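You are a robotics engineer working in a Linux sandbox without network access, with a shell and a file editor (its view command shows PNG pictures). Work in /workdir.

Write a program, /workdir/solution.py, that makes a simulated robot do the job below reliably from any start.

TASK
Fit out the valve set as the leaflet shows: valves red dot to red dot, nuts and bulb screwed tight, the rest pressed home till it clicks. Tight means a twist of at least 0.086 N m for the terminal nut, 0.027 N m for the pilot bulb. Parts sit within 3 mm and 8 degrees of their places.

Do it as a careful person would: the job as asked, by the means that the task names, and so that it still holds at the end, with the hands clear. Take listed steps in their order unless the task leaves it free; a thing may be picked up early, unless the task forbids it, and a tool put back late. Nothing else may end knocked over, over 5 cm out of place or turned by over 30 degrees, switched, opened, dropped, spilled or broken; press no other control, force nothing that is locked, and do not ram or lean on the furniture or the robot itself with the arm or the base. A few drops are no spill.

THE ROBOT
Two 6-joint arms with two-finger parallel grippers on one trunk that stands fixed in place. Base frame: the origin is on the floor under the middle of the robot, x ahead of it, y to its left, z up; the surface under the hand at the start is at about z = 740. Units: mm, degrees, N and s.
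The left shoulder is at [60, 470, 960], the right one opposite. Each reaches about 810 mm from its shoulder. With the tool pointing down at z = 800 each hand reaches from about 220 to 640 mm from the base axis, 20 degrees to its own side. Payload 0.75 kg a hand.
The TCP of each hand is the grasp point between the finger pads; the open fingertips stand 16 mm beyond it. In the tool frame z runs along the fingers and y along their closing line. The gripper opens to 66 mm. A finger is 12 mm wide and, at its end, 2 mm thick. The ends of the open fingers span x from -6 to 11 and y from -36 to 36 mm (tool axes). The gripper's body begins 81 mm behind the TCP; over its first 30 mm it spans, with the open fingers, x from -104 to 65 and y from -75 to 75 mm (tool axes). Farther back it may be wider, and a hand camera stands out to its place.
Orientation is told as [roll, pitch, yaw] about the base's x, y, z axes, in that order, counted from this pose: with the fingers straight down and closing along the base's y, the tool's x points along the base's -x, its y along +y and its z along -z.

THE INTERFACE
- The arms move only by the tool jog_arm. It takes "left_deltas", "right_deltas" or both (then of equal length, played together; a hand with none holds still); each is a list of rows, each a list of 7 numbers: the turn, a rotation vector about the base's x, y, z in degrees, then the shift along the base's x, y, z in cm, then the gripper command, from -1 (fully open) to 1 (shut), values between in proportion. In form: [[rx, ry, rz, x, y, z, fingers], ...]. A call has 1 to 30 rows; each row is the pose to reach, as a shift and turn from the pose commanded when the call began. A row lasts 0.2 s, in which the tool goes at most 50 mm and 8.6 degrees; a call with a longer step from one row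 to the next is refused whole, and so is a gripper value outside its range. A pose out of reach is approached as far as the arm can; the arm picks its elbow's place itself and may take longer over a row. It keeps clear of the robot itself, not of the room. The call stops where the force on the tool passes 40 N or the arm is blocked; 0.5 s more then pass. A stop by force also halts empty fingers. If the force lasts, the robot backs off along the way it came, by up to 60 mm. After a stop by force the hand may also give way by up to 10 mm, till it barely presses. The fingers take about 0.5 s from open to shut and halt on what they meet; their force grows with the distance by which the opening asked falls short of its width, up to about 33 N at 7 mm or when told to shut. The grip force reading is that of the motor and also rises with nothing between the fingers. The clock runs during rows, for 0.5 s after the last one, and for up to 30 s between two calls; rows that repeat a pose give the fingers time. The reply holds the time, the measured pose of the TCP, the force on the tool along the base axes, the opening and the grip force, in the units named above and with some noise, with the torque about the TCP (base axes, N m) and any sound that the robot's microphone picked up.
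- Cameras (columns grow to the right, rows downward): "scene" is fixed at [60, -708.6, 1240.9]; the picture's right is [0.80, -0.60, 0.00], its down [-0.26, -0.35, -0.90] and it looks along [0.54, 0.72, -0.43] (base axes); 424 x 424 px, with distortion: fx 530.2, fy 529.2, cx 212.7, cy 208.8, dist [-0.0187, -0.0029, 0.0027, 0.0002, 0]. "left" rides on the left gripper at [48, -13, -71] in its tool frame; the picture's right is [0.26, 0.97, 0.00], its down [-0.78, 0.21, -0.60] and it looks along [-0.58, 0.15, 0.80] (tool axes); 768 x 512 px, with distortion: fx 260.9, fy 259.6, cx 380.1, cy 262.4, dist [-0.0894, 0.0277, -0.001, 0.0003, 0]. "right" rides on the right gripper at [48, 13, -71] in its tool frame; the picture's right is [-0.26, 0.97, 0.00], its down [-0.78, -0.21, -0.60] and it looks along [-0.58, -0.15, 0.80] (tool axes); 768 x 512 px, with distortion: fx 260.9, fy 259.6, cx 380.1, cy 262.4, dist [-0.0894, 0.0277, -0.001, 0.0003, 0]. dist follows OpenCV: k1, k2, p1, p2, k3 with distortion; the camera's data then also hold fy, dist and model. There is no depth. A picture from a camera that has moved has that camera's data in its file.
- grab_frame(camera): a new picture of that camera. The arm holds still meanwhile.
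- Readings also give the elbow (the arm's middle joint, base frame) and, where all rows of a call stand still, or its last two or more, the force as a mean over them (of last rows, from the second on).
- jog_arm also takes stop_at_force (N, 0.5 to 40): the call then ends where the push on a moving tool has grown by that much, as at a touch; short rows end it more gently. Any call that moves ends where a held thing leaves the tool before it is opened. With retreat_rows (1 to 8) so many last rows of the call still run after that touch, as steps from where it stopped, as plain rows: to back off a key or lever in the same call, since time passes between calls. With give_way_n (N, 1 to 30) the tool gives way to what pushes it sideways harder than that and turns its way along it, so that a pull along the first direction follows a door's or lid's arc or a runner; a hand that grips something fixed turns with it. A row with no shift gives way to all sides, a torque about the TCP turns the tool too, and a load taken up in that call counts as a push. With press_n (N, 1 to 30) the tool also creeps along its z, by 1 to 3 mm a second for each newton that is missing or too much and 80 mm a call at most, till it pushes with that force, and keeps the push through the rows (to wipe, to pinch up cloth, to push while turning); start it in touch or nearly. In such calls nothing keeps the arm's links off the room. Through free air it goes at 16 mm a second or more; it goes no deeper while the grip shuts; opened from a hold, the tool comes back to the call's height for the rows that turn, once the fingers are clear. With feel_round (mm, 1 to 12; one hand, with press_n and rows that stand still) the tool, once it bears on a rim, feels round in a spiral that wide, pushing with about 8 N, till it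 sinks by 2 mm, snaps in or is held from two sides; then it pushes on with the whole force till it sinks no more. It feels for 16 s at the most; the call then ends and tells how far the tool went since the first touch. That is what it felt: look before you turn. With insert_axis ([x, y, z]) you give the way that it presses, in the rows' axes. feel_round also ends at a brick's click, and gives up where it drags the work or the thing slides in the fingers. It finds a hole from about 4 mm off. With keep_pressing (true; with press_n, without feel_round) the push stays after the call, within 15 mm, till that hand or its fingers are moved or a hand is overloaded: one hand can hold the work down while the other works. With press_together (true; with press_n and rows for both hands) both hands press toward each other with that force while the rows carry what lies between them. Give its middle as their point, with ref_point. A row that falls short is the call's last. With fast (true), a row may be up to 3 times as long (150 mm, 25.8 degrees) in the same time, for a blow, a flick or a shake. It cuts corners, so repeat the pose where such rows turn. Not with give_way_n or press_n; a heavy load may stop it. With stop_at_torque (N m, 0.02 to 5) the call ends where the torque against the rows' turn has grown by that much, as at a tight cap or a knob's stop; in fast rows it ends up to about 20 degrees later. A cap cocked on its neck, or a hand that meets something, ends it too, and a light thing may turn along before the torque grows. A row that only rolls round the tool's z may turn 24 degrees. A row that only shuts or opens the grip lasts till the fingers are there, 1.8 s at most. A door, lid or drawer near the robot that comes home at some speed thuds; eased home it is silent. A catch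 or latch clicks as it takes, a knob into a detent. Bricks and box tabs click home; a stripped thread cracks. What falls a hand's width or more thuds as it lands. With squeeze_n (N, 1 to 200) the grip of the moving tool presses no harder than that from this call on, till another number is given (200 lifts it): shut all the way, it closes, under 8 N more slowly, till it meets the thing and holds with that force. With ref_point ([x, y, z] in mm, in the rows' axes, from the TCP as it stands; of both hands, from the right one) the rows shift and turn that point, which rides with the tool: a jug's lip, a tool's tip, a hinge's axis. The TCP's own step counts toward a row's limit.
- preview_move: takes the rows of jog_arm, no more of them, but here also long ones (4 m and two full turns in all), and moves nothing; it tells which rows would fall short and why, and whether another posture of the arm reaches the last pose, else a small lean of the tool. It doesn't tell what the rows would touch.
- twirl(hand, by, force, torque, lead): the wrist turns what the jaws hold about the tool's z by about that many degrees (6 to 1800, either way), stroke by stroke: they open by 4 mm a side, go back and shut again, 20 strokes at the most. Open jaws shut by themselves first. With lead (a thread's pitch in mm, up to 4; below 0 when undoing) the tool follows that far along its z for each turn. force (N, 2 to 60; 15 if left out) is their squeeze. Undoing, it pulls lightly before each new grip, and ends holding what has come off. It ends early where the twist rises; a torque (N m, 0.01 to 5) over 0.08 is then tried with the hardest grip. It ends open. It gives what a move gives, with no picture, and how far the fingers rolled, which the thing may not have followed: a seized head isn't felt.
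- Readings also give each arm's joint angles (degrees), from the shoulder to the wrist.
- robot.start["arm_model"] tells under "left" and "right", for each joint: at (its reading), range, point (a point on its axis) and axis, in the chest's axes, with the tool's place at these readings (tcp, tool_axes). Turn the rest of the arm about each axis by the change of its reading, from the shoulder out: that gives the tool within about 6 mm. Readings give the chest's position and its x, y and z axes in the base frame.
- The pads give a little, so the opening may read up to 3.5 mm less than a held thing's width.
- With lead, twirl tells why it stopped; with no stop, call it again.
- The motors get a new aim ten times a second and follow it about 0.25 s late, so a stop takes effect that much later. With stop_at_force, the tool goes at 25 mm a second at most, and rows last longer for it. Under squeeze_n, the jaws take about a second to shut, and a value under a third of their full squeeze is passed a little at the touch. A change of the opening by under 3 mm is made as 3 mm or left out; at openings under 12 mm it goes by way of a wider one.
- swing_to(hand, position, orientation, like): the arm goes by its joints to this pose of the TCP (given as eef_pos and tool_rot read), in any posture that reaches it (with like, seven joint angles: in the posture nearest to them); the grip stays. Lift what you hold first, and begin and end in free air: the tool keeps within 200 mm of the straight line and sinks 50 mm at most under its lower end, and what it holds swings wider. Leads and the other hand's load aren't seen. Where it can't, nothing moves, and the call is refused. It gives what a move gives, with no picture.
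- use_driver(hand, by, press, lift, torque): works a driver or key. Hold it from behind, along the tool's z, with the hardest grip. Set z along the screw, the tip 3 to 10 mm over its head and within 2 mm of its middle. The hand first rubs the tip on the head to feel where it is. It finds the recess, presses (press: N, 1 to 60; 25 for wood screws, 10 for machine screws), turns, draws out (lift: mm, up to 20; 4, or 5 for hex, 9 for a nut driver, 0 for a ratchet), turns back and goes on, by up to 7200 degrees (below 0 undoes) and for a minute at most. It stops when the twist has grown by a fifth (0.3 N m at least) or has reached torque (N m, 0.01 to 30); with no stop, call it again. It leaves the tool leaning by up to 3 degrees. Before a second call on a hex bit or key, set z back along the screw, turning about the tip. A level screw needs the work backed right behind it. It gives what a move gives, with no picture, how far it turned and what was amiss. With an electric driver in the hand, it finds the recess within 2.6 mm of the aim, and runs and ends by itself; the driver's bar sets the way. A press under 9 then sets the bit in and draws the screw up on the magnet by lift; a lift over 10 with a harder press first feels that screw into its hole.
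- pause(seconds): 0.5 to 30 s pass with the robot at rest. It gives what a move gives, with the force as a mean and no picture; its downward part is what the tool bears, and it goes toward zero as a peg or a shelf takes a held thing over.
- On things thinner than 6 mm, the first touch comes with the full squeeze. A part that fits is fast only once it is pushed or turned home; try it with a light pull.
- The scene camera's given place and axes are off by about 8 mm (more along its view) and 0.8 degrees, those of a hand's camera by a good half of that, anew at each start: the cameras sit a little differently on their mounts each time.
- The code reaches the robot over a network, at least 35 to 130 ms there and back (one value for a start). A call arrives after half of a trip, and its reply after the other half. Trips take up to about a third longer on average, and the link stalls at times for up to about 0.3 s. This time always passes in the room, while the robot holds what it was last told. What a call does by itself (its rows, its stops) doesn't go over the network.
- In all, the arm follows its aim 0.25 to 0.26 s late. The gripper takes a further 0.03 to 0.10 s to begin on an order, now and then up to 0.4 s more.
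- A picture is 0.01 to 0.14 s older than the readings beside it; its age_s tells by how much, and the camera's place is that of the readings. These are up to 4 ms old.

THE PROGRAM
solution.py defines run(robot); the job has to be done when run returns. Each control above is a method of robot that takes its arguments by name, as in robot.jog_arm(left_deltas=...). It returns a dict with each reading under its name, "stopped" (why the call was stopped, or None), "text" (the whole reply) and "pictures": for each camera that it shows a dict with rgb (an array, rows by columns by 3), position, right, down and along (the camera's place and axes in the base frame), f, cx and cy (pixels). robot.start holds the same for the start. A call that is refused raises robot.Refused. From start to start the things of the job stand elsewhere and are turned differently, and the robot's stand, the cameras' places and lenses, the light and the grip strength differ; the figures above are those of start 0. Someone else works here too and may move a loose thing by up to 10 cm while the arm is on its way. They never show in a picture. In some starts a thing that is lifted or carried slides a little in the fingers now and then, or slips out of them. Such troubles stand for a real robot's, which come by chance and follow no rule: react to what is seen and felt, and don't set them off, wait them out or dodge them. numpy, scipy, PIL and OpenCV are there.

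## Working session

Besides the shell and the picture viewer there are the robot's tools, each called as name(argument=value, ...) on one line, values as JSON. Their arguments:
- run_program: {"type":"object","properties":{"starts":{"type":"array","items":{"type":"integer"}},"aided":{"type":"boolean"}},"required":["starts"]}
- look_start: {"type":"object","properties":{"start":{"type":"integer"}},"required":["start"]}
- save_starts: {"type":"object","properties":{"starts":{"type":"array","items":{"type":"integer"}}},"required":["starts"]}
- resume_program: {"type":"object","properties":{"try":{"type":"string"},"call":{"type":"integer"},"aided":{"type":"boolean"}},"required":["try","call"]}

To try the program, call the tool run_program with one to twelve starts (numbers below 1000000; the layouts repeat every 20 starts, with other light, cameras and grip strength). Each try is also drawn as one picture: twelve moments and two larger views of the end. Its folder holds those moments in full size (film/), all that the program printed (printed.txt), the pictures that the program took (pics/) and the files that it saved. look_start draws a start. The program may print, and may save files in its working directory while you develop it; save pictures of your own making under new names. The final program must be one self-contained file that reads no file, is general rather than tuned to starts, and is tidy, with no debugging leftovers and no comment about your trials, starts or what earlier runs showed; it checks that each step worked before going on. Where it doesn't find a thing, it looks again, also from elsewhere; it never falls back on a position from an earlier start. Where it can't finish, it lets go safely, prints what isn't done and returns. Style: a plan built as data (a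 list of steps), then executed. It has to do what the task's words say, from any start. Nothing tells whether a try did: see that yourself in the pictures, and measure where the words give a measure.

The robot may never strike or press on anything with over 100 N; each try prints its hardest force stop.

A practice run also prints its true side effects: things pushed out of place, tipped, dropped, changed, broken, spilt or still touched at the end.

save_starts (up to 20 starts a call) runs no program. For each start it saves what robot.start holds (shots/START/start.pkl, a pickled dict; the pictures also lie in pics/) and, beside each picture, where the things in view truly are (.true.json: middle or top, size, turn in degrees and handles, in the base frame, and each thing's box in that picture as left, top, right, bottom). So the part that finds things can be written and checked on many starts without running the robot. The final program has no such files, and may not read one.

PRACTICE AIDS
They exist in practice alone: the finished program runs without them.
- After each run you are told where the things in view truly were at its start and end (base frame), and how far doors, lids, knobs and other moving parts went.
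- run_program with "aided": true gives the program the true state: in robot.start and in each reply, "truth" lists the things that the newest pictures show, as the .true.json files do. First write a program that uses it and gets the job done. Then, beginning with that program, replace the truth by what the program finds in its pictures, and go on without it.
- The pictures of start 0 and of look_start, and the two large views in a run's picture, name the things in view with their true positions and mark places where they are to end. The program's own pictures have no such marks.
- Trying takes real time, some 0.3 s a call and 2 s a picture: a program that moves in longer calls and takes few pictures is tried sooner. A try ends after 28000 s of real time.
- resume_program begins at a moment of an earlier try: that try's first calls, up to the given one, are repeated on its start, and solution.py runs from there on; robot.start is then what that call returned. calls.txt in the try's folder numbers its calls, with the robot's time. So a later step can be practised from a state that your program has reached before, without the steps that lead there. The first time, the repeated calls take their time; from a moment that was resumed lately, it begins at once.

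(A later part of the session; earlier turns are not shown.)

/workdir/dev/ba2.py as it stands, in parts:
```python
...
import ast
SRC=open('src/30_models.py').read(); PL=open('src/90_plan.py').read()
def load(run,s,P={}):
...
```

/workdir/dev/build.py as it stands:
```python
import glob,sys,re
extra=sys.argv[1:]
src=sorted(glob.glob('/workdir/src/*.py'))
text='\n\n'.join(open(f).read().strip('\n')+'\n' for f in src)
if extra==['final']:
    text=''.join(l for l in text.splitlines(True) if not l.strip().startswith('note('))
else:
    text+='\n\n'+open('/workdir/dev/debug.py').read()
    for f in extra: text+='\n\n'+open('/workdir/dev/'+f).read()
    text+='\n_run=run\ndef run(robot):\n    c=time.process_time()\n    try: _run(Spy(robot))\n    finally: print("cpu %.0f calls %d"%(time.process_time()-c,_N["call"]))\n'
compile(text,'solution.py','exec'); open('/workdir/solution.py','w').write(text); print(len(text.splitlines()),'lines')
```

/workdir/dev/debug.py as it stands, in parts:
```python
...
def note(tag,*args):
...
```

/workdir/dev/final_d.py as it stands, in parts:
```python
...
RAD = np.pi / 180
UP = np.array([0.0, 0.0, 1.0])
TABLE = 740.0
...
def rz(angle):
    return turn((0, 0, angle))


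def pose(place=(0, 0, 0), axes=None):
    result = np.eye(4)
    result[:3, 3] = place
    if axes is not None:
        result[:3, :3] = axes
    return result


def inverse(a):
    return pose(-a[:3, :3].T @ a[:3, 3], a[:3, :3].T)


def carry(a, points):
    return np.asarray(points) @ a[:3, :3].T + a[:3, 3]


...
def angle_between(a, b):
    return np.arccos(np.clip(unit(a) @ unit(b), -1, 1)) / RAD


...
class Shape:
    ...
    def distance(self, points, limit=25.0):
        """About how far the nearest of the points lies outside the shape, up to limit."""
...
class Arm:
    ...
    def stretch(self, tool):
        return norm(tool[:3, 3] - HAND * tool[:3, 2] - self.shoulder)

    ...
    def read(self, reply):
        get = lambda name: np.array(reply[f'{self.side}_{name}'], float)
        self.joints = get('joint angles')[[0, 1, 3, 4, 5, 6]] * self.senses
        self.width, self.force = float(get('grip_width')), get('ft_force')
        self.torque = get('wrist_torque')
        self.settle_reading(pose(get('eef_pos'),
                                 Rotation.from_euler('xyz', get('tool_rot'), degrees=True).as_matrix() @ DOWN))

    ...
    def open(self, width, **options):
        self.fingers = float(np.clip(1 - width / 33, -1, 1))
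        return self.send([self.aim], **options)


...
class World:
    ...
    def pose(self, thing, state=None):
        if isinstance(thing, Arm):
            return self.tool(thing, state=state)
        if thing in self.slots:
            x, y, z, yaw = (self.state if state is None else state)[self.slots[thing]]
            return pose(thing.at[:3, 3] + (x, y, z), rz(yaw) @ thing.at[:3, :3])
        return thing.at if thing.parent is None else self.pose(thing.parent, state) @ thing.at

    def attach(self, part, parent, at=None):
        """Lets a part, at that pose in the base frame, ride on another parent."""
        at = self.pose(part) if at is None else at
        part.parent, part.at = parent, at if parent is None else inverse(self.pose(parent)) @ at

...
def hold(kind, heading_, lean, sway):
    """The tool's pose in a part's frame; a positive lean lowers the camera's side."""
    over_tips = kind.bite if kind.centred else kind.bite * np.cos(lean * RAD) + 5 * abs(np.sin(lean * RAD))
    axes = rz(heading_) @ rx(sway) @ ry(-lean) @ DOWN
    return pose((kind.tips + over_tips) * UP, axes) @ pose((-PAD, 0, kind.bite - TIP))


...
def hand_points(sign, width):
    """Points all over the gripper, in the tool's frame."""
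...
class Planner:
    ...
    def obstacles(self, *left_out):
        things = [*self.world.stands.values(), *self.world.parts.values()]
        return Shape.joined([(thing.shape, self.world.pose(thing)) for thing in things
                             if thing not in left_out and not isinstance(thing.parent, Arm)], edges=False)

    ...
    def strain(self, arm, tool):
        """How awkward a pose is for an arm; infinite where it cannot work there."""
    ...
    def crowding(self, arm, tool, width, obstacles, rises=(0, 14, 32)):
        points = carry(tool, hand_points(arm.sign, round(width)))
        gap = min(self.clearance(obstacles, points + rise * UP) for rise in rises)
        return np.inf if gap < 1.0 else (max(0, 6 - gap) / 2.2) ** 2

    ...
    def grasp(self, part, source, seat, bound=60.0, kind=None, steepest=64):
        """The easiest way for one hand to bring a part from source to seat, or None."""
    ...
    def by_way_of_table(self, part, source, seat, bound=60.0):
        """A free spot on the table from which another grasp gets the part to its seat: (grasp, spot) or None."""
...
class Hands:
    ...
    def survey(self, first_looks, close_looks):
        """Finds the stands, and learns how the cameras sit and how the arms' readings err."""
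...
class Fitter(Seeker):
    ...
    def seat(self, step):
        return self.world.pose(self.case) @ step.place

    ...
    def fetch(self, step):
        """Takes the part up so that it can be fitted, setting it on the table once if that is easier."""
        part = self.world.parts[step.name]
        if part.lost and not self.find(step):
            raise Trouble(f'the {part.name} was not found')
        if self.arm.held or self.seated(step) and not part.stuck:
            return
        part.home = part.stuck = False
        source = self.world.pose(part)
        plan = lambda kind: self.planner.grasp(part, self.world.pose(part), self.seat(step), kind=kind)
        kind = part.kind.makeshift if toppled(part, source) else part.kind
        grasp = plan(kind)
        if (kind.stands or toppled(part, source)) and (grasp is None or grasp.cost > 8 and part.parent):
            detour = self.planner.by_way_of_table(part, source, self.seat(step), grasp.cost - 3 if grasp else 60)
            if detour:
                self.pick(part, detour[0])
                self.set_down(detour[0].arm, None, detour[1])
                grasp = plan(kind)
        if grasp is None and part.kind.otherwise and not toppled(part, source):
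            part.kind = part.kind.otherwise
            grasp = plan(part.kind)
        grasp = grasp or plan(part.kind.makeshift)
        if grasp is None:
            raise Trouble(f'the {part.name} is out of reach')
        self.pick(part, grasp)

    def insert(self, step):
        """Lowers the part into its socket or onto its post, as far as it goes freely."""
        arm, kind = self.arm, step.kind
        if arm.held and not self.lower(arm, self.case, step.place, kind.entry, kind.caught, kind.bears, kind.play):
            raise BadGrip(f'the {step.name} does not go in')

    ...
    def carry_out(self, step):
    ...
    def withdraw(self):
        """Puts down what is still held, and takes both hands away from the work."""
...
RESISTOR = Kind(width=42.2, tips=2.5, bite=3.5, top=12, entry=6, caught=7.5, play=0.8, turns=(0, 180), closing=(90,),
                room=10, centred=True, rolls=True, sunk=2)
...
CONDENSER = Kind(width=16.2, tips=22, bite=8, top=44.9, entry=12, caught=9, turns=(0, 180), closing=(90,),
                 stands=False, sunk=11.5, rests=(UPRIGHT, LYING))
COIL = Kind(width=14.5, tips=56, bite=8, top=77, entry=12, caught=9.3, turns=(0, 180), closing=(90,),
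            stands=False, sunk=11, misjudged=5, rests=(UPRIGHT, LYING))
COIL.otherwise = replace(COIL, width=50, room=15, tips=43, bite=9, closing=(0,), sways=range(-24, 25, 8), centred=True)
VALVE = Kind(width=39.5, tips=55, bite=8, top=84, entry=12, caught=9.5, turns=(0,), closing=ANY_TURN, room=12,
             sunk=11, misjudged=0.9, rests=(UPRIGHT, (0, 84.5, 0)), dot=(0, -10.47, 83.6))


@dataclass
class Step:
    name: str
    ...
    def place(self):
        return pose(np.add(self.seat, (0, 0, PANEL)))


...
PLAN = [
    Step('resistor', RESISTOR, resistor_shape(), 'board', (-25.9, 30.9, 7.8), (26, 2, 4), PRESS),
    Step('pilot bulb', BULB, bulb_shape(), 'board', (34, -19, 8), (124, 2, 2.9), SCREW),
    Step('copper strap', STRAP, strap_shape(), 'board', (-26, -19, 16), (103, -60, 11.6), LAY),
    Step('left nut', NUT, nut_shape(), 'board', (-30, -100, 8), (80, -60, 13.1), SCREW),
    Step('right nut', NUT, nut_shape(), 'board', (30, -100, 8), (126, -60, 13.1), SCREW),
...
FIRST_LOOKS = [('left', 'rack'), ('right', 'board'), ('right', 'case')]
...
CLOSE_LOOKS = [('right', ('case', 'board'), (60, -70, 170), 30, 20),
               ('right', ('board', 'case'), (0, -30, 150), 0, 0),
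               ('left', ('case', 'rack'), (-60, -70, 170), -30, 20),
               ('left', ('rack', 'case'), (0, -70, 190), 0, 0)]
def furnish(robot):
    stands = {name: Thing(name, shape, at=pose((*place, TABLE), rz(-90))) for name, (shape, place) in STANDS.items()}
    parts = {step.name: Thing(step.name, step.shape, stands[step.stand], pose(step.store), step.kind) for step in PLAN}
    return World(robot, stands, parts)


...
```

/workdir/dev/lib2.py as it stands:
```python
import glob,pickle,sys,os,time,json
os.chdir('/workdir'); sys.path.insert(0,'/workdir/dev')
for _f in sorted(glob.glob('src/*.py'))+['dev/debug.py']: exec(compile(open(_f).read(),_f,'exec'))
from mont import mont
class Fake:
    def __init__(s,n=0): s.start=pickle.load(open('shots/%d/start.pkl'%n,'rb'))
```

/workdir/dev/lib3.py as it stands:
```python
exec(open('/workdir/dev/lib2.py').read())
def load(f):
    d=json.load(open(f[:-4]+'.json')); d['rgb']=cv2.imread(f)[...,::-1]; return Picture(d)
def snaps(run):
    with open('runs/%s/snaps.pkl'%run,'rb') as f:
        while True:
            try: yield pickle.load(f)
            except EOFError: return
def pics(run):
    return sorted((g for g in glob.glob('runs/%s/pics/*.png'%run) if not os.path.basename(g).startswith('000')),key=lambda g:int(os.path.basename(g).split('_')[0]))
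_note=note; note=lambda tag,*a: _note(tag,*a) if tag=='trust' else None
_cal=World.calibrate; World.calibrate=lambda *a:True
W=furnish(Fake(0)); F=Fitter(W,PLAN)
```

```bash
cd /workdir; cat > dev/t53.py <<'E'
exec(open('/workdir/dev/lib3.py').read())
def make(L):
    W=furnish(Fake(0)); F=Fitter(W,PLAN)
    for n,(x,y,a) in L.items(): W.stands[n].at=pose((x,y,TABLE),rz(-90+a))
    return W,F,F.planner
def lean(h): return round(angle_between(-h[:3,2],UP))
for L in ({'case': [522, 103, -3], 'board': [595, -173, -4], 'rack': [495, 368, 9]},{'case': [487, 107, 7], 'board': [594, -177, -20], 'rack': [560, 391, -17]},{'case': [570, 107, -9], 'board': [569, -156, -2], 'rack': [591, 379, 9]}):
    W,F,P=make(L); part=W.parts['resistor']; src=W.pose(part); seat=F.seat(PLAN[0])
    g=P.grasp(part,src,src,bound=200); print('pick only',g and (g.cost,g.arm.side,lean(g.pick)))
    obs=P.obstacles(part); arm=W.arms['right']
    for le in range(0,65,8):
        for yaw in (0,180):
            t=src@hold(part.kind,90+yaw,le,0); s=P.strain(arm,t)
            if s<1e3: print('   ',le,yaw,round(s,1),round(P.crowding(arm,t,part.kind.opening,obs),1))
    for spot in ((347,103),(290,103),(347,53),(290,53),(320,0),(320,-50)):
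        rest=pose((*spot,TABLE),seat[:3,:3]); a=P.grasp(part,src,rest,200); b=P.grasp(part,rest,seat,200)
        print(spot,a and round(a.cost,1),b and round(b.cost,1))
for L in ({'case': [576, -96, 1], 'board': [531, -360, -1], 'rack': [457, 209, 27]},{'case': [564, -104, -8], 'board': [482, -377, 8], 'rack': [563, 191, 12]},{'case': [563, -109, 0], 'board': [574, -373, 14], 'rack': [492, 179, -16]},{'case': [550, -107, -8], 'board': [506, -378, -13], 'rack': [540, 181, 15]},{'case': [575, -94, -4], 'board': [551, -376, -3], 'rack': [585, 183, 26]},{'case': [572, -97, 0], 'board': [474, -383, 17], 'rack': [503, 189, 18]}):
    W,F,P=make(L); out=[]
    for st in PLAN[:10]: W.attach(W.parts[st.name],W.stands['case'],F.seat(st))
    for k in (11,10,12):
        st=PLAN[k]; part=W.parts[st.name]
        for kind in (COIL,COIL.otherwise):
            g=P.grasp(part,W.pose(part),F.seat(st),kind=kind); out.append(g and (round(g.cost),lean(g.pick)))
        W.attach(part,W.stands['case'],F.seat(st))
    print(L['case'],out)
E
python dev/t53.py; cp dev/final_d.py solution.py
```

```text
pick only None
    24 0 3.6 inf
    32 0 0.5 inf
    40 0 0.5 inf
    48 0 0.9 inf
    56 0 1.4 inf
    64 0 0.7 inf
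(347, 103) None 3.5
(290, 103) None 3.5
(347, 53) None 3.5
(290, 53) None 3.6
(320, 0) None 3.6
(320, -50) None 5.3
pick only None
    32 0 3.4 inf
    40 0 1.4 inf
    48 0 0.9 inf
    56 0 1.1 inf
    64 0 1.4 inf
(347, 103) None 3.2
(290, 103) None 3.2
(347, 53) None 3.2
(290, 53) None 3.3
(320, 0) None 3.3
(320, -50) None 5.6
pick only (np.float64(22.59160362030812), 'right', 16)
    16 0 6.1 4.9
    24 0 1.1 inf
    32 0 0.3 inf
    40 0 0.5 inf
    48 0 1.0 inf
    56 0 1.5 inf
    64 0 0.6 inf
(347, 103) None 4.1
(290, 103) None 4.1
(347, 53) 19.1 4.1
(290, 53) 15.3 4.1
(320, 0) 14.2 4.1
(320, -50) 14.2 5.6
[576, -96, 1] [None, None, None, (8, 49), (8, 52), (7, 46)]
[564, -104, -8] [None, None, (12, 60), (13, 49), (8, 48), (8, 39)]
[563, -109, 0] [None, None, None, (9, 46), (10, 56), (6, 36)]
[550, -107, -8] [None, None, (12, 60), (10, 49), (7, 44), (7, 33)]
[575, -94, -4] [None, None, (14, 60), (11, 52), (8, 48), (7, 36)]
[572, -97, 0] [None, None, None, (8, 49), (8, 48), (7, 39)]
```

```bash
cd /workdir; cat > dev/t54.py <<'E'
exec(open('/workdir/dev/t53.py').read().split('for L in')[0])
for L in ({'case': [522, 103, -3], 'board': [595, -173, -4], 'rack': [495, 368, 9]},{'case': [487, 107, 7], 'board': [594, -177, -20], 'rack': [560, 391, -17]},{'case': [522, 3, -3], 'board': [600, -255, -4], 'rack': [495, 268, 9]}):
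    W,F,P=make(L); part=W.parts['resistor']; src=W.pose(part); seat=F.seat(PLAN[0])
    obs=P.obstacles(part); arm=W.arms['right']
    for kind in (RESISTOR,RESISTOR.makeshift):
        g=P.grasp(part,src,src,bound=200,kind=kind); print('pick only',g and (g.cost,g.arm.side,lean(g.pick)))
        for le in range(12,41,4):
            t=src@hold(kind,90,le,0); pts=carry(t,hand_points(arm.sign,round(kind.opening)))
            d=np.array([obs.distance(p[None]) for p in pts]); k=d.argmin()
            print('   ',le,round(P.strain(arm,t),1),round(arm.stretch(t)),d[k].round(1),hand_points(arm.sign,round(kind.opening))[k].round(), carry(inverse(W.pose(W.stands['board'])),pts[k]).round())
for L in ({'case': [576, -96, 1], 'board': [531, -360, -1], 'rack': [457, 209, 27]},{'case': [564, -104, -8], 'board': [482, -377, 8], 'rack': [563, 191, 12]},{'case': [563, -109, 0], 'board': [574, -373, 14], 'rack': [492, 179, -16]},{'case': [550, -107, -8], 'board': [506, -378, -13], 'rack': [540, 181, 15]},{'case': [575, -94, -4], 'board': [551, -376, -3], 'rack': [585, 183, 26]},{'case': [572, -97, 0], 'board': [474, -383, 17], 'rack': [503, 189, 18]}):
    W,F,P=make(L); out=[]
    for st in PLAN[:11]: W.attach(W.parts[st.name],W.stands['case'],F.seat(st))
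    st=PLAN[11]; part=W.parts[st.name]
    for kind,steep in ((replace(COIL.otherwise,sways=range(-40,41,8)),64),(COIL.otherwise,76),(replace(COIL.otherwise,sways=range(-48,49,8)),64)):
        g=P.grasp(part,W.pose(part),F.seat(st),kind=kind,steepest=steep); out.append(g and (round(g.cost),lean(g.pick),round(np.arcsin(g.place[2,1])/RAD)))
    print(L['case'],out)
E
python dev/t54.py; cp dev/final_d.py solution.py
```

```text
pick only None
    12 inf 618 1.4 [  8. -26.  16.] [ 0. 27.  9.]
    16 inf 606 1.1 [  8. -26.  16.] [ 0. 27.  9.]
    20 inf 595 0.9 [  8. -26.  16.] [ 0. 27.  9.]
    24 3.6 584 0.6 [  8. -26.  16.] [ 0. 28.  9.]
    28 1.6 574 0.4 [  8. -26.  16.] [ 0. 28.  8.]
    32 0.5 564 0.3 [  8. -26.  16.] [ 0. 29.  8.]
    36 0.4 555 0.1 [  8. -26.  16.] [ 0. 29.  8.]
    40 0.5 546 -0.0 [  8. -26.  16.] [ 0. 29.  8.]
pick only (np.float64(9.594679089969699), 'right', 32)
    12 inf 618 3.4 [  8. -26.  16.] [ 0. 26. 11.]
    16 inf 606 3.1 [  8. -26.  16.] [ 0. 27. 11.]
    20 inf 594 2.8 [  8. -26.  16.] [ 0. 27. 11.]
    24 3.5 583 2.5 [  8. -26.  16.] [ 0. 27. 11.]
    28 1.5 573 2.3 [  8. -26.  16.] [ 0. 27. 10.]
    32 0.5 563 2.0 [  8. -26.  16.] [ 0. 28. 10.]
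    36 0.4 554 1.8 [  8. -26.  16.] [ 0. 28. 10.]
    40 0.5 546 1.6 [  8. -26.  16.] [ 0. 28. 10.]
pick only None
    12 inf 622 1.4 [  8. -26.  16.] [ 0. 27.  9.]
    16 inf 613 1.1 [  8. -26.  16.] [ 0. 27.  9.]
    20 inf 605 0.9 [  8. -26.  16.] [ 0. 27.  9.]
    24 inf 597 0.6 [  8. -26.  16.] [ 0. 28.  9.]
    28 5.1 589 0.4 [  8. -26.  16.] [ 0. 28.  8.]
    32 3.4 582 0.3 [  8. -26.  16.] [ 0. 29.  8.]
    36 2.2 575 0.1 [  8. -26.  16.] [ 0. 29.  8.]
    40 1.4 570 -0.0 [  8. -26.  16.] [ 0. 29.  8.]
pick only (np.float64(13.842888264326497), 'right', 40)
    12 inf 622 3.4 [  8. -26.  16.] [ 0. 26. 11.]
    16 inf 613 3.1 [  8. -26.  16.] [ 0. 27. 11.]
    20 inf 604 2.8 [  8. -26.  16.] [ 0. 27. 11.]
    24 inf 596 2.5 [  8. -26.  16.] [ 0. 27. 11.]
    28 5.0 588 2.3 [  8. -26.  16.] [ 0. 27. 10.]
    32 3.2 581 2.0 [  8. -26.  16.] [ 0. 28. 10.]
    36 2.1 575 1.8 [  8. -26.  16.] [ 0. 28. 10.]
    40 1.3 569 1.6 [  8. -26.  16.] [ 0. 28. 10.]
pick only (np.float64(12.519185868294263), 'right', 16)
    12 3.5 584 1.4 [  8. -26.  16.] [ 0. 27.  9.]
    16 1.1 571 1.1 [  8. -26.  16.] [ 0. 27.  9.]
    20 0.1 559 0.9 [  8. -26.  16.] [ 0. 27.  9.]
    24 0.1 547 0.6 [  8. -26.  16.] [ 0. 28.  9.]
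    28 0.2 536 0.4 [  8. -26.  16.] [ 0. 28.  8.]
    32 0.3 525 0.3 [  8. -26.  16.] [ 0. 29.  8.]
    36 0.4 515 0.1 [  8. -26.  16.] [ 0. 29.  8.]
    40 0.7 505 -0.0 [  8. -26.  16.] [ 0. 29.  8.]
pick only (np.float64(5.341547630696522), 'right', 20)
    12 3.4 584 3.4 [  8. -26.  16.] [ 0. 26. 11.]
    16 1.0 571 3.1 [  8. -26.  16.] [ 0. 27. 11.]
    20 0.1 558 2.8 [  8. -26.  16.] [ 0. 27. 11.]
    24 0.1 546 2.5 [  8. -26.  16.] [ 0. 27. 11.]
    28 0.2 535 2.3 [  8. -26.  16.] [ 0. 27. 10.]
    32 0.3 524 2.0 [  8. -26.  16.] [ 0. 28. 10.]
    36 0.4 514 1.8 [  8. -26.  16.] [ 0. 28. 10.]
    40 0.7 505 1.6 [  8. -26.  16.] [ 0. 28. 10.]
[576, -96, 1] [(13, 52, 40), None, (13, 52, 40)]
[564, -104, -8] [(15, 54, 40), None, (15, 54, 40)]
[563, -109, 0] [(14, 52, 40), None, (14, 52, 40)]
[550, -107, -8] [(13, 54, 40), None, (13, 54, 40)]
[575, -94, -4] [(15, 57, 40), None, (15, 57, 40)]
[572, -97, 0] [(13, 54, 40), None, (13, 54, 40)]
```

```bash
cd /workdir; python - <<'E'
import sys; sys.path.insert(0,'/workdir/dev'); from sub import *
sub('src/80_fitter.py','''            part.kind = part.kind.otherwise
            grasp = plan(part.kind)
''','''            part.kind = part.kind.otherwise
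            return self.fetch(step)
''')
sub('src/90_plan.py','''COIL.otherwise = replace(COIL, width=50, room=15, tips=43, bite=9, closing=(0,), sways=range(-24, 25, 8), centred=True)
''','')
sub('src/90_plan.py','''dot=(0, -10.47, 83.6))
''','''dot=(0, -10.47, 83.6))
RESISTOR.otherwise = RESISTOR.makeshift
CONDENSER.otherwise = replace(CONDENSER, width=34.2, tips=25, closing=(0,))
COIL.otherwise = replace(COIL, width=50, room=15, tips=43, bite=9, closing=(0,), sways=range(-40, 41, 8), centred=True)
''')
E
grep -n "def fetch" -A32 src/80_fitter.py
cat > dev/t52.py <<'E'
exec(open('/workdir/dev/lib3.py').read())
rng=np.random.default_rng(int(sys.argv[1]))
def layout():
    dy=float(sys.argv[2])
    cy=rng.uniform(-7,7)+rng.uniform(-5,5); by=rng.uniform(-26,26); ry_=rng.uniform(-28,28)
    return dict(case=(rng.uniform(480,580),dy+rng.uniform(-10,10),cy),
      board=(rng.uniform(450,600),dy-252-abs(by)*1.2-rng.uniform(0,25),by),
      rack=(rng.uniform(430,595),dy+252+abs(ry_)*1.2+rng.uniform(0,25),ry_))
t0=time.time()
while time.time()-t0<500:
    L=layout(); W=furnish(Fake(0)); F=Fitter(W,PLAN); P=F.planner
    for n,(x,y,a) in L.items(): W.stands[n].at=pose((x,y,TABLE),rz(-90+a))
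    out=[]
    for step in PLAN:
        part=W.parts[step.name]; src=W.pose(part); seat=F.seat(step); tag=''
        while True:
            kind=part.kind
            g=P.grasp(part,src,seat); c=g.cost if g else 99
            if kind.stands and (g is None or g.cost>8):
                d=P.by_way_of_table(part,src,seat,g.cost-3 if g else 60)
                if d:
                    g=P.grasp(part,d[1],seat); c=d[0].cost+g.cost; tag+='t'
            if c==99 and kind.otherwise: part.kind=kind.otherwise; tag+='o'
            else: break
        if c==99:
            g=P.grasp(part,src,seat,kind=kind.makeshift); tag='M%.0f'%g.cost if g else 'NONE'
        if c>18 or 'o' in tag: out.append('%s:%.0f%s lean %s'%(step.name,c,tag,g and round(angle_between(-g.place[:3,2],UP))))
        W.attach(part,W.stands['case'],seat)
    print({k:np.round(v).astype(int).tolist() for k,v in L.items()},out,flush=True)
E
python dev/build.py; (python dev/t52.py 1 -100 > /tmp/a.txt 2>&1 &) ; python dev/t52.py 2 100 > /tmp/b.txt 2>&1; sleep 25; wc -l /tmp/a.txt /tmp/b.txt; grep -E "NONE|M[0-9]|Error" /tmp/a.txt; echo; grep -v '\[\]$' /tmp/b.txt; cp dev/final_d.py solution.py
```

```text
136:    def fetch(self, step):
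137-        """Takes the part up so that it can be fitted, setting it on the table once if that is easier."""
138-        part = self.world.parts[step.name]
139-        if part.lost and not self.find(step):
140-            raise Trouble(f'the {part.name} was not found')
141-        if self.arm.held or self.seated(step) and not part.stuck:
142-            return
143-        part.home = part.stuck = False
144-        source = self.world.pose(part)
145-        plan = lambda kind: self.planner.grasp(part, self.world.pose(part), self.seat(step), kind=kind)
146-        kind = part.kind.makeshift if toppled(part, source) else part.kind
147-        grasp = plan(kind)
148-        if (kind.stands or toppled(part, source)) and (grasp is None or grasp.cost > 8 and part.parent):
149-            detour = self.planner.by_way_of_table(part, source, self.seat(step), grasp.cost - 3 if grasp else 60)
150-            if detour:
151-                note('via table', detour[0].arm.side, detour[0].cost)
152-                self.pick(part, detour[0])
153-                self.set_down(detour[0].arm, None, detour[1])
154-                grasp = plan(kind)
155-        if grasp is None and part.kind.otherwise and not toppled(part, source):
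156-            part.kind = part.kind.otherwise
157-            return self.fetch(step)
158-        grasp = grasp or plan(part.kind.makeshift)
159-        if grasp is None:
160-            raise Trouble(f'the {part.name} is out of reach')
161-        note('grasp', grasp.arm.side, grasp.cost, -np.arcsin(grasp.place[2, 0]) / RAD, grasp.stroke)
162-        self.pick(part, grasp)
163-
164-    def insert(self, step):
165-        """Lowers the part into its socket or onto its post, as far as it goes freely."""
166-        arm, kind = self.arm, step.kind
167-        if arm.held and not self.lower(arm, self.case, step.place, kind.entry, kind.caught, kind.bears, kind.play):
168-            raise BadGrip(f'the {step.name} does not go in')
2237 lines
  41 /tmp/a.txt
  25 /tmp/b.txt
  66 total

{'case': [540, 105, -5], 'board': [478, -173, 16], 'rack': [475, 396, -23]} ['condenser:8o lean 48']
{'case': [522, 103, -3], 'board': [595, -173, -4], 'rack': [495, 368, 9]} ['resistor:9ot lean 20']
{'case': [542, 100, 4], 'board': [595, -173, 13], 'rack': [544, 371, 4]} ['resistor:28t lean 28']
{'case': [571, 109, -3], 'board': [459, -164, 6], 'rack': [523, 386, -12]} ['condenser:99NONE lean None']
{'case': [570, 107, -9], 'board': [569, -156, -2], 'rack': [591, 379, 9]} ['resistor:22t lean 28', 'condenser:10o lean 56']
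{'case': [525, 106, -8], 'board': [574, -173, 6], 'rack': [561, 370, -6]} ['resistor:21t lean 16', 'condenser:8o lean 44']
{'case': [537, 109, 3], 'board': [557, -192, -18], 'rack': [590, 366, -6]} ['resistor:20t lean 24']
{'case': [575, 93, -4], 'board': [528, -182, -11], 'rack': [511, 385, 8]} ['condenser:13o lean 56']
{'case': [487, 107, 7], 'board': [594, -177, -20], 'rack': [560, 391, -17]} ['resistor:11ot lean 12']
{'case': [579, 95, 0], 'board': [540, -193, 25], 'rack': [468, 385, 26]} ['condenser:99NONE lean None']
```

```bash
cd /workdir; cat > dev/x_other.py <<'E'
_hold=hold
def hold(kind,h,lean,sway):
    if kind.width==50: lean=np.sign(lean+.1)*max(abs(lean),36); sway=np.sign(sway+.1)*40
    if kind.width==34.2: lean=np.sign(lean+.1)*max(abs(lean),48)
    if kind.width==42.2 and kind.tips>4: lean=np.sign(lean+.1)*max(abs(lean),32)
    return _hold(kind,h,lean,sway)
def run(robot):
    F=Fitter(furnish(robot),PLAN); F.survey(FIRST_LOOKS,CLOSE_LOOKS)
    g=F.planner.grasp
    def grasp(part,a,b,bound=60.,kind=None,steepest=64):
        k=kind or part.kind
        if k in (RESISTOR,CONDENSER,COIL): return None
        if k is RESISTOR.otherwise and part.parent is F.world.stands['board'] and b[2,3]>TABLE+30: return None
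        return g(part,a,b,bound,kind,steepest)
    F.planner.grasp=grasp
    for st in [PLAN[0],*PLAN[9:12]]:
        note('=====',st.name,F)
        try: F.carry_out(st)
        except Trouble as t: print('FAILED',st.name,t); break
    F.withdraw()
ATTEMPTS=3
E
python dev/build.py x_other.py
```

```text
2260 lines
```

run_program(starts=[722,717,721,715,712,707])

```text
start 722: the program ran to its end; ended at 377 s after 299 calls; force stops 0; side effects: none; picture: runs/047_start722/film.png
truly, at the start (base frame, mm): valve set case middle [502.0, -97.0, 777.0], turned -95.0 degrees; copper strap middle [537.0, -328.0, 760.0], turned -86.0 degrees; silvered valve middle [467.0, 165.0, 791.0], turned -106.0 degrees; silvered valve middle [590.0, 129.0, 791.0], turned -106.0 degrees; silvered valve middle [406.0, 183.0, 791.0], turned -106.0 degrees; blue valve middle [529.0, 147.0, 791.0], turned -106.0 degrees; red coil middle [586.0, 190.0, 787.0], turned -106.0 degrees; green coil middle [442.0, 232.0, 787.0], turned -106.0 degrees; yellow coil middle [514.0, 211.0, 787.0], turned -106.0 degrees; plug-in condenser middle [591.0, -381.0, 773.0], turned -86.0 degrees; resistor cartridge middle [586.0, -324.0, 754.0], turned -86.0 degrees; tuning wheel middle [650.0, -315.0, 758.0], turned -86.0 degrees; tuning wheel middle [655.0, -375.0, 758.0], turned -86.0 degrees; small knob middle [497.0, -327.0, 756.0], turned -86.0 degrees; small knob middle [501.0, -386.0, 756.0], turned -86.0 degrees; terminal nut middle [456.0, -330.0, 753.0], turned -86.0 degrees
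truly, at the end (base frame, mm): valve set case middle [502.0, -97.0, 777.0], turned -95.0 degrees; copper strap middle [536.0, -328.0, 760.0], turned -86.0 degrees; silvered valve middle [468.0, 165.0, 791.0], turned -106.0 degrees; silvered valve middle [591.0, 129.0, 791.0], turned -106.0 degrees; silvered valve middle [406.0, 183.0, 791.0], turned -106.0 degrees; blue valve middle [529.0, 147.0, 791.0], turned -106.0 degrees; red coil middle [586.0, 190.0, 787.0], turned -106.0 degrees; green coil middle [511.0, -23.0, 832.0], turned -94.0 degrees; yellow coil middle [507.0, -69.0, 832.0], turned -94.0 degrees; plug-in condenser middle [497.0, -175.0, 816.0], turned -95.0 degrees; resistor cartridge middle [502.0, -123.0, 802.0], turned -95.0 degrees; tuning wheel middle [650.0, -315.0, 758.0], turned -86.0 degrees; tuning wheel middle [654.0, -375.0, 758.0], turned -86.0 degrees; small knob middle [496.0, -327.0, 756.0], turned -86.0 degrees; small knob middle [501.0, -387.0, 756.0], turned -86.0 degrees; terminal nut middle [455.0, -330.0, 753.0], turned -86.0 degrees
green coil: the green coil is not in its socket
   at call 191
cpu 45 calls 298

start 717: the program ran to its end; ended at 240 s after 176 calls; force stops 1, the hardest at 40 N; side effects: none; picture: runs/047_start717/film.png
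truly, at the start (base frame, mm): valve set case middle [575.0, 1.0, 777.0], turned -83.0 degrees; copper strap middle [557.0, -251.0, 760.0], turned -80.0 degrees; silvered valve middle [476.0, 285.0, 791.0], turned -116.0 degrees; silvered valve middle [592.0, 230.0, 791.0], turned -116.0 degrees; silvered valve middle [419.0, 313.0, 791.0], turned -116.0 degrees; blue valve middle [534.0, 257.0, 791.0], turned -116.0 degrees; red coil middle [598.0, 291.0, 787.0], turned -116.0 degrees; green coil middle [463.0, 356.0, 787.0], turned -116.0 degrees; yellow coil middle [530.0, 323.0, 787.0], turned -116.0 degrees; plug-in condenser middle [616.0, -299.0, 773.0], turned -80.0 degrees; resistor cartridge middle [606.0, -242.0, 754.0], turned -80.0 degrees; tuning wheel middle [668.0, -227.0, 758.0], turned -80.0 degrees; tuning wheel middle [679.0, -286.0, 758.0], turned -80.0 degrees; small knob middle [517.0, -255.0, 756.0], turned -80.0 degrees; small knob middle [528.0, -314.0, 756.0], turned -80.0 degrees; terminal nut middle [476.0, -262.0, 753.0], turned -80.0 degrees
truly, at the end (base frame, mm): valve set case middle [575.0, 1.0, 777.0], turned -83.0 degrees; copper strap middle [557.0, -252.0, 760.0], turned -80.0 degrees; silvered valve middle [477.0, 285.0, 791.0], turned -116.0 degrees; silvered valve middle [592.0, 229.0, 791.0], turned -116.0 degrees; silvered valve middle [419.0, 312.0, 791.0], turned -116.0 degrees; blue valve middle [534.0, 257.0, 791.0], turned -116.0 degrees; red coil middle [598.0, 291.0, 787.0], turned -116.0 degrees; green coil middle [568.0, 75.0, 832.0], turned -82.0 degrees; yellow coil middle [574.0, 29.0, 832.0], turned -83.0 degrees; plug-in condenser middle [587.0, -76.0, 816.0], turned -83.0 degrees; resistor cartridge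 middle [580.0, -25.0, 802.0], turned -83.0 degrees; tuning wheel middle [668.0, -227.0, 758.0], turned -80.0 degrees; tuning wheel middle [679.0, -286.0, 758.0], turned -80.0 degrees; small knob middle [517.0, -255.0, 756.0], turned -80.0 degrees; small knob middle [527.0, -314.0, 756.0], turned -80.0 degrees; terminal nut middle [476.0, -262.0, 753.0], turned -80.0 degrees
cpu 38 calls 174

start 721: the program ran to its end; ended at 272 s after 199 calls; force stops 0; side effects: none; picture: runs/047_start721/film.png
truly, at the start (base frame, mm): valve set case middle [573.0, -6.0, 777.0], turned -91.0 degrees; copper strap middle [512.0, -256.0, 760.0], turned -80.0 degrees; silvered valve middle [560.0, 259.0, 791.0], turned -84.0 degrees; silvered valve middle [687.0, 273.0, 791.0], turned -84.0 degrees; silvered valve middle [496.0, 252.0, 791.0], turned -84.0 degrees; blue valve middle [623.0, 266.0, 791.0], turned -84.0 degrees; red coil middle [660.0, 328.0, 787.0], turned -84.0 degrees; green coil middle [511.0, 312.0, 787.0], turned -84.0 degrees; yellow coil middle [585.0, 320.0, 787.0], turned -84.0 degrees; plug-in condenser middle [571.0, -305.0, 773.0], turned -80.0 degrees; resistor cartridge middle [560.0, -248.0, 754.0], turned -80.0 degrees; tuning wheel middle [623.0, -234.0, 758.0], turned -80.0 degrees; tuning wheel middle [633.0, -293.0, 758.0], turned -80.0 degrees; small knob middle [471.0, -259.0, 756.0], turned -80.0 degrees; small knob middle [481.0, -318.0, 756.0], turned -80.0 degrees; terminal nut middle [431.0, -266.0, 753.0], turned -80.0 degrees
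truly, at the end (base frame, mm): valve set case middle [573.0, -6.0, 777.0], turned -91.0 degrees; copper strap middle [511.0, -257.0, 760.0], turned -80.0 degrees; silvered valve middle [560.0, 259.0, 791.0], turned -84.0 degrees; silvered valve middle [687.0, 273.0, 791.0], turned -84.0 degrees; silvered valve middle [497.0, 252.0, 791.0], turned -84.0 degrees; blue valve middle [624.0, 266.0, 791.0], turned -84.0 degrees; red coil middle [660.0, 328.0, 787.0], turned -84.0 degrees; green coil middle [577.0, 68.0, 832.0], turned -91.0 degrees; yellow coil middle [576.0, 22.0, 832.0], turned -89.0 degrees; plug-in condenser middle [574.0, -84.0, 816.0], turned -91.0 degrees; resistor cartridge middle [575.0, -32.0, 802.0], turned -91.0 degrees; tuning wheel middle [623.0, -234.0, 758.0], turned -80.0 degrees; tuning wheel middle [633.0, -293.0, 758.0], turned -80.0 degrees; small knob middle [471.0, -259.0, 756.0], turned -80.0 degrees; small knob middle [481.0, -319.0, 756.0], turned -80.0 degrees; terminal nut middle [431.0, -266.0, 753.0], turned -80.0 degrees
green coil: the fingers did not close on the green coil
   at call 88
cpu 46 calls 198

start 715: the program ran to its end; ended at 315 s after 217 calls; force stops 1, the hardest at 47 N; side effects: none; picture: runs/047_start715/film.png
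truly, at the start (base frame, mm): valve set case middle [558.0, 8.0, 777.0], turned -86.0 degrees; copper strap middle [552.0, -248.0, 760.0], turned -107.0 degrees; silvered valve middle [470.0, 266.0, 791.0], turned -106.0 degrees; silvered valve middle [593.0, 232.0, 791.0], turned -106.0 degrees; silvered valve middle [408.0, 283.0, 791.0], turned -106.0 degrees; blue valve middle [531.0, 249.0, 791.0], turned -106.0 degrees; red coil middle [588.0, 293.0, 787.0], turned -106.0 degrees; green coil middle [444.0, 334.0, 787.0], turned -106.0 degrees; yellow coil middle [516.0, 313.0, 787.0], turned -106.0 degrees; plug-in condenser middle [584.0, -318.0, 773.0], turned -107.0 degrees; resistor cartridge middle [600.0, -262.0, 754.0], turned -107.0 degrees; tuning wheel middle [663.0, -277.0, 758.0], turned -107.0 degrees; tuning wheel middle [646.0, -334.0, 758.0], turned -107.0 degrees; small knob middle [515.0, -233.0, 756.0], turned -107.0 degrees; small knob middle [498.0, -290.0, 756.0], turned -107.0 degrees; terminal nut middle [476.0, -221.0, 753.0], turned -107.0 degrees
truly, at the end (base frame, mm): valve set case middle [558.0, 8.0, 777.0], turned -86.0 degrees; copper strap middle [552.0, -248.0, 760.0], turned -107.0 degrees; silvered valve middle [471.0, 266.0, 791.0], turned -106.0 degrees; silvered valve middle [594.0, 231.0, 791.0], turned -106.0 degrees; silvered valve middle [409.0, 283.0, 791.0], turned -106.0 degrees; blue valve middle [533.0, 249.0, 791.0], turned -106.0 degrees; red coil middle [589.0, 293.0, 787.0], turned -106.0 degrees; green coil middle [478.0, 326.0, 786.0], turned -106.0 degrees; yellow coil middle [526.0, 311.0, 787.0], turned -104.0 degrees; plug-in condenser middle [565.0, -70.0, 816.0], turned -87.0 degrees;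 resistor cartridge middle [561.0, -18.0, 802.0], turned -86.0 degrees; tuning wheel middle [662.0, -277.0, 758.0], turned -107.0 degrees; tuning wheel middle [645.0, -334.0, 758.0], turned -107.0 degrees; small knob middle [515.0, -233.0, 756.0], turned -107.0 degrees; small knob middle [497.0, -290.0, 756.0], turned -107.0 degrees; terminal nut middle [475.0, -221.0, 753.0], turned -107.0 degrees
green coil: the green coil does not go in
   at call 165
green coil: the left arm was stopped in row 4 (left hand): the force on the tool passed its limit at 47 N (the readings are from after the stop); the commanded pose is now the measured one
   at call 198
green coil: the yellow coil is not where it was
   at call 213
FAILED green coil the yellow coil is not where it was
cpu 58 calls 216

start 712: the program ran to its end; ended at 366 s after 267 calls; force stops 0; side effects: none; picture: runs/047_start712/film.png
truly, at the start (base frame, mm): valve set case middle [557.0, 2.0, 777.0], turned -92.0 degrees; copper strap middle [471.0, -245.0, 760.0], turned -86.0 degrees; silvered valve middle [457.0, 229.0, 791.0], turned -78.0 degrees; silvered valve middle [582.0, 256.0, 791.0], turned -78.0 degrees; silvered valve middle [395.0, 215.0, 791.0], turned -78.0 degrees; blue valve middle [520.0, 242.0, 791.0], turned -78.0 degrees; red coil middle [549.0, 308.0, 787.0], turned -78.0 degrees; green coil middle [403.0, 276.0, 787.0], turned -78.0 degrees; yellow coil middle [476.0, 292.0, 787.0], turned -78.0 degrees; plug-in condenser middle [524.0, -300.0, 773.0], turned -86.0 degrees; resistor cartridge middle [520.0, -242.0, 754.0], turned -86.0 degrees; tuning wheel middle [584.0, -234.0, 758.0], turned -86.0 degrees; tuning wheel middle [588.0, -293.0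, 758.0], turned -86.0 degrees; small knob middle [431.0, -244.0, 756.0], turned -86.0 degrees; small knob middle [435.0, -303.0, 756.0], turned -86.0 degrees; terminal nut middle [390.0, -246.0, 753.0], turned -86.0 degrees
truly, at the end (base frame, mm): valve set case middle [557.0, 2.0, 777.0], turned -92.0 degrees; copper strap middle [471.0, -245.0, 760.0], turned -86.0 degrees; silvered valve middle [458.0, 229.0, 791.0], turned -78.0 degrees; silvered valve middle [583.0, 256.0, 791.0], turned -78.0 degrees; silvered valve middle [395.0, 215.0, 791.0], turned -78.0 degrees; blue valve middle [521.0, 242.0, 791.0], turned -78.0 degrees; red coil middle [550.0, 308.0, 787.0], turned -78.0 degrees; green coil middle [561.0, 76.0, 832.0], turned -90.0 degrees; yellow coil middle [473.0, 331.0, 764.0], turned 102.0 degrees; plug-in condenser middle [557.0, -76.0, 816.0], turned -92.0 degrees; resistor cartridge middle [559.0, -24.0, 802.0], turned -92.0 degrees; tuning wheel middle [585.0, -234.0, 758.0], turned -86.0 degrees; tuning wheel middle [588.0, -293.0, 758.0], turned -86.0 degrees; small knob middle [431.0, -243.0, 756.0], turned -86.0 degrees; small knob middle [435.0, -303.0, 756.0], turned -86.0 degrees; terminal nut middle [390.0, -246.0, 753.0], turned -86.0 degrees
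green coil: the green coil does not go in
   at call 162
yellow coil: the fingers did not close on the yellow coil
   at call 237
yellow coil: the yellow coil does not stand as it did
   at call 252
yellow coil: the yellow coil is out of reach
   at call 260
FAILED yellow coil the yellow coil is out of reach
cpu 68 calls 263

start 707: the program ran to its end; ended at 410 s after 309 calls; force stops 0; side effects: none; picture: runs/047_start707/film.png
truly, at the start (base frame, mm): valve set case middle [562.0, 6.0, 777.0], turned -89.0 degrees; copper strap middle [523.0, -273.0, 760.0], turned -75.0 degrees; silvered valve middle [541.0, 248.0, 791.0], turned -66.0 degrees; silvered valve middle [658.0, 301.0, 791.0], turned -66.0 degrees; silvered valve middle [483.0, 222.0, 791.0], turned -66.0 degrees; blue valve middle [599.0, 275.0, 791.0], turned -66.0 degrees; red coil middle [615.0, 345.0, 787.0], turned -66.0 degrees; green coil middle [478.0, 284.0, 787.0], turned -66.0 degrees; yellow coil middle [546.0, 314.0, 787.0], turned -66.0 degrees; plug-in condenser middle [586.0, -316.0, 773.0], turned -75.0 degrees; resistor cartridge middle [571.0, -260.0, 754.0], turned -75.0 degrees; tuning wheel middle [632.0, -239.0, 758.0], turned -75.0 degrees; tuning wheel middle [647.0, -297.0, 758.0], turned -75.0 degrees; small knob middle [483.0, -279.0, 756.0], turned -75.0 degrees; small knob middle [499.0, -337.0, 756.0], turned -75.0 degrees; terminal nut middle [444.0, -290.0, 753.0], turned -75.0 degrees
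truly, at the end (base frame, mm): valve set case middle [562.0, 6.0, 777.0], turned -89.0 degrees; copper strap middle [523.0, -273.0, 760.0], turned -75.0 degrees; silvered valve middle [542.0, 249.0, 791.0], turned -66.0 degrees; silvered valve middle [659.0, 301.0, 791.0], turned -66.0 degrees; silvered valve middle [483.0, 223.0, 791.0], turned -66.0 degrees; blue valve middle [600.0, 275.0, 791.0], turned -66.0 degrees; red coil middle [616.0, 346.0, 787.0], turned -66.0 degrees; green coil middle [563.0, 80.0, 832.0], turned -87.0 degrees; yellow coil middle [564.0, 34.0, 832.0], turned -87.0 degrees; plug-in condenser middle [566.0, -72.0, 816.0], turned -90.0 degrees; resistor cartridge middle [565.0, -19.0, 802.0], turned -89.0 degrees; tuning wheel middle [631.0, -239.0, 758.0], turned -75.0 degrees; tuning wheel middle [647.0, -297.0, 758.0], turned -75.0 degrees; small knob middle [483.0, -280.0, 756.0], turned -75.0 degrees; small knob middle [499.0, -337.0, 756.0], turned -75.0 degrees; terminal nut middle [443.0, -290.0, 753.0], turned -75.0 degrees
green coil: the green coil does not go in
   at call 162
cpu 53 calls 305
```

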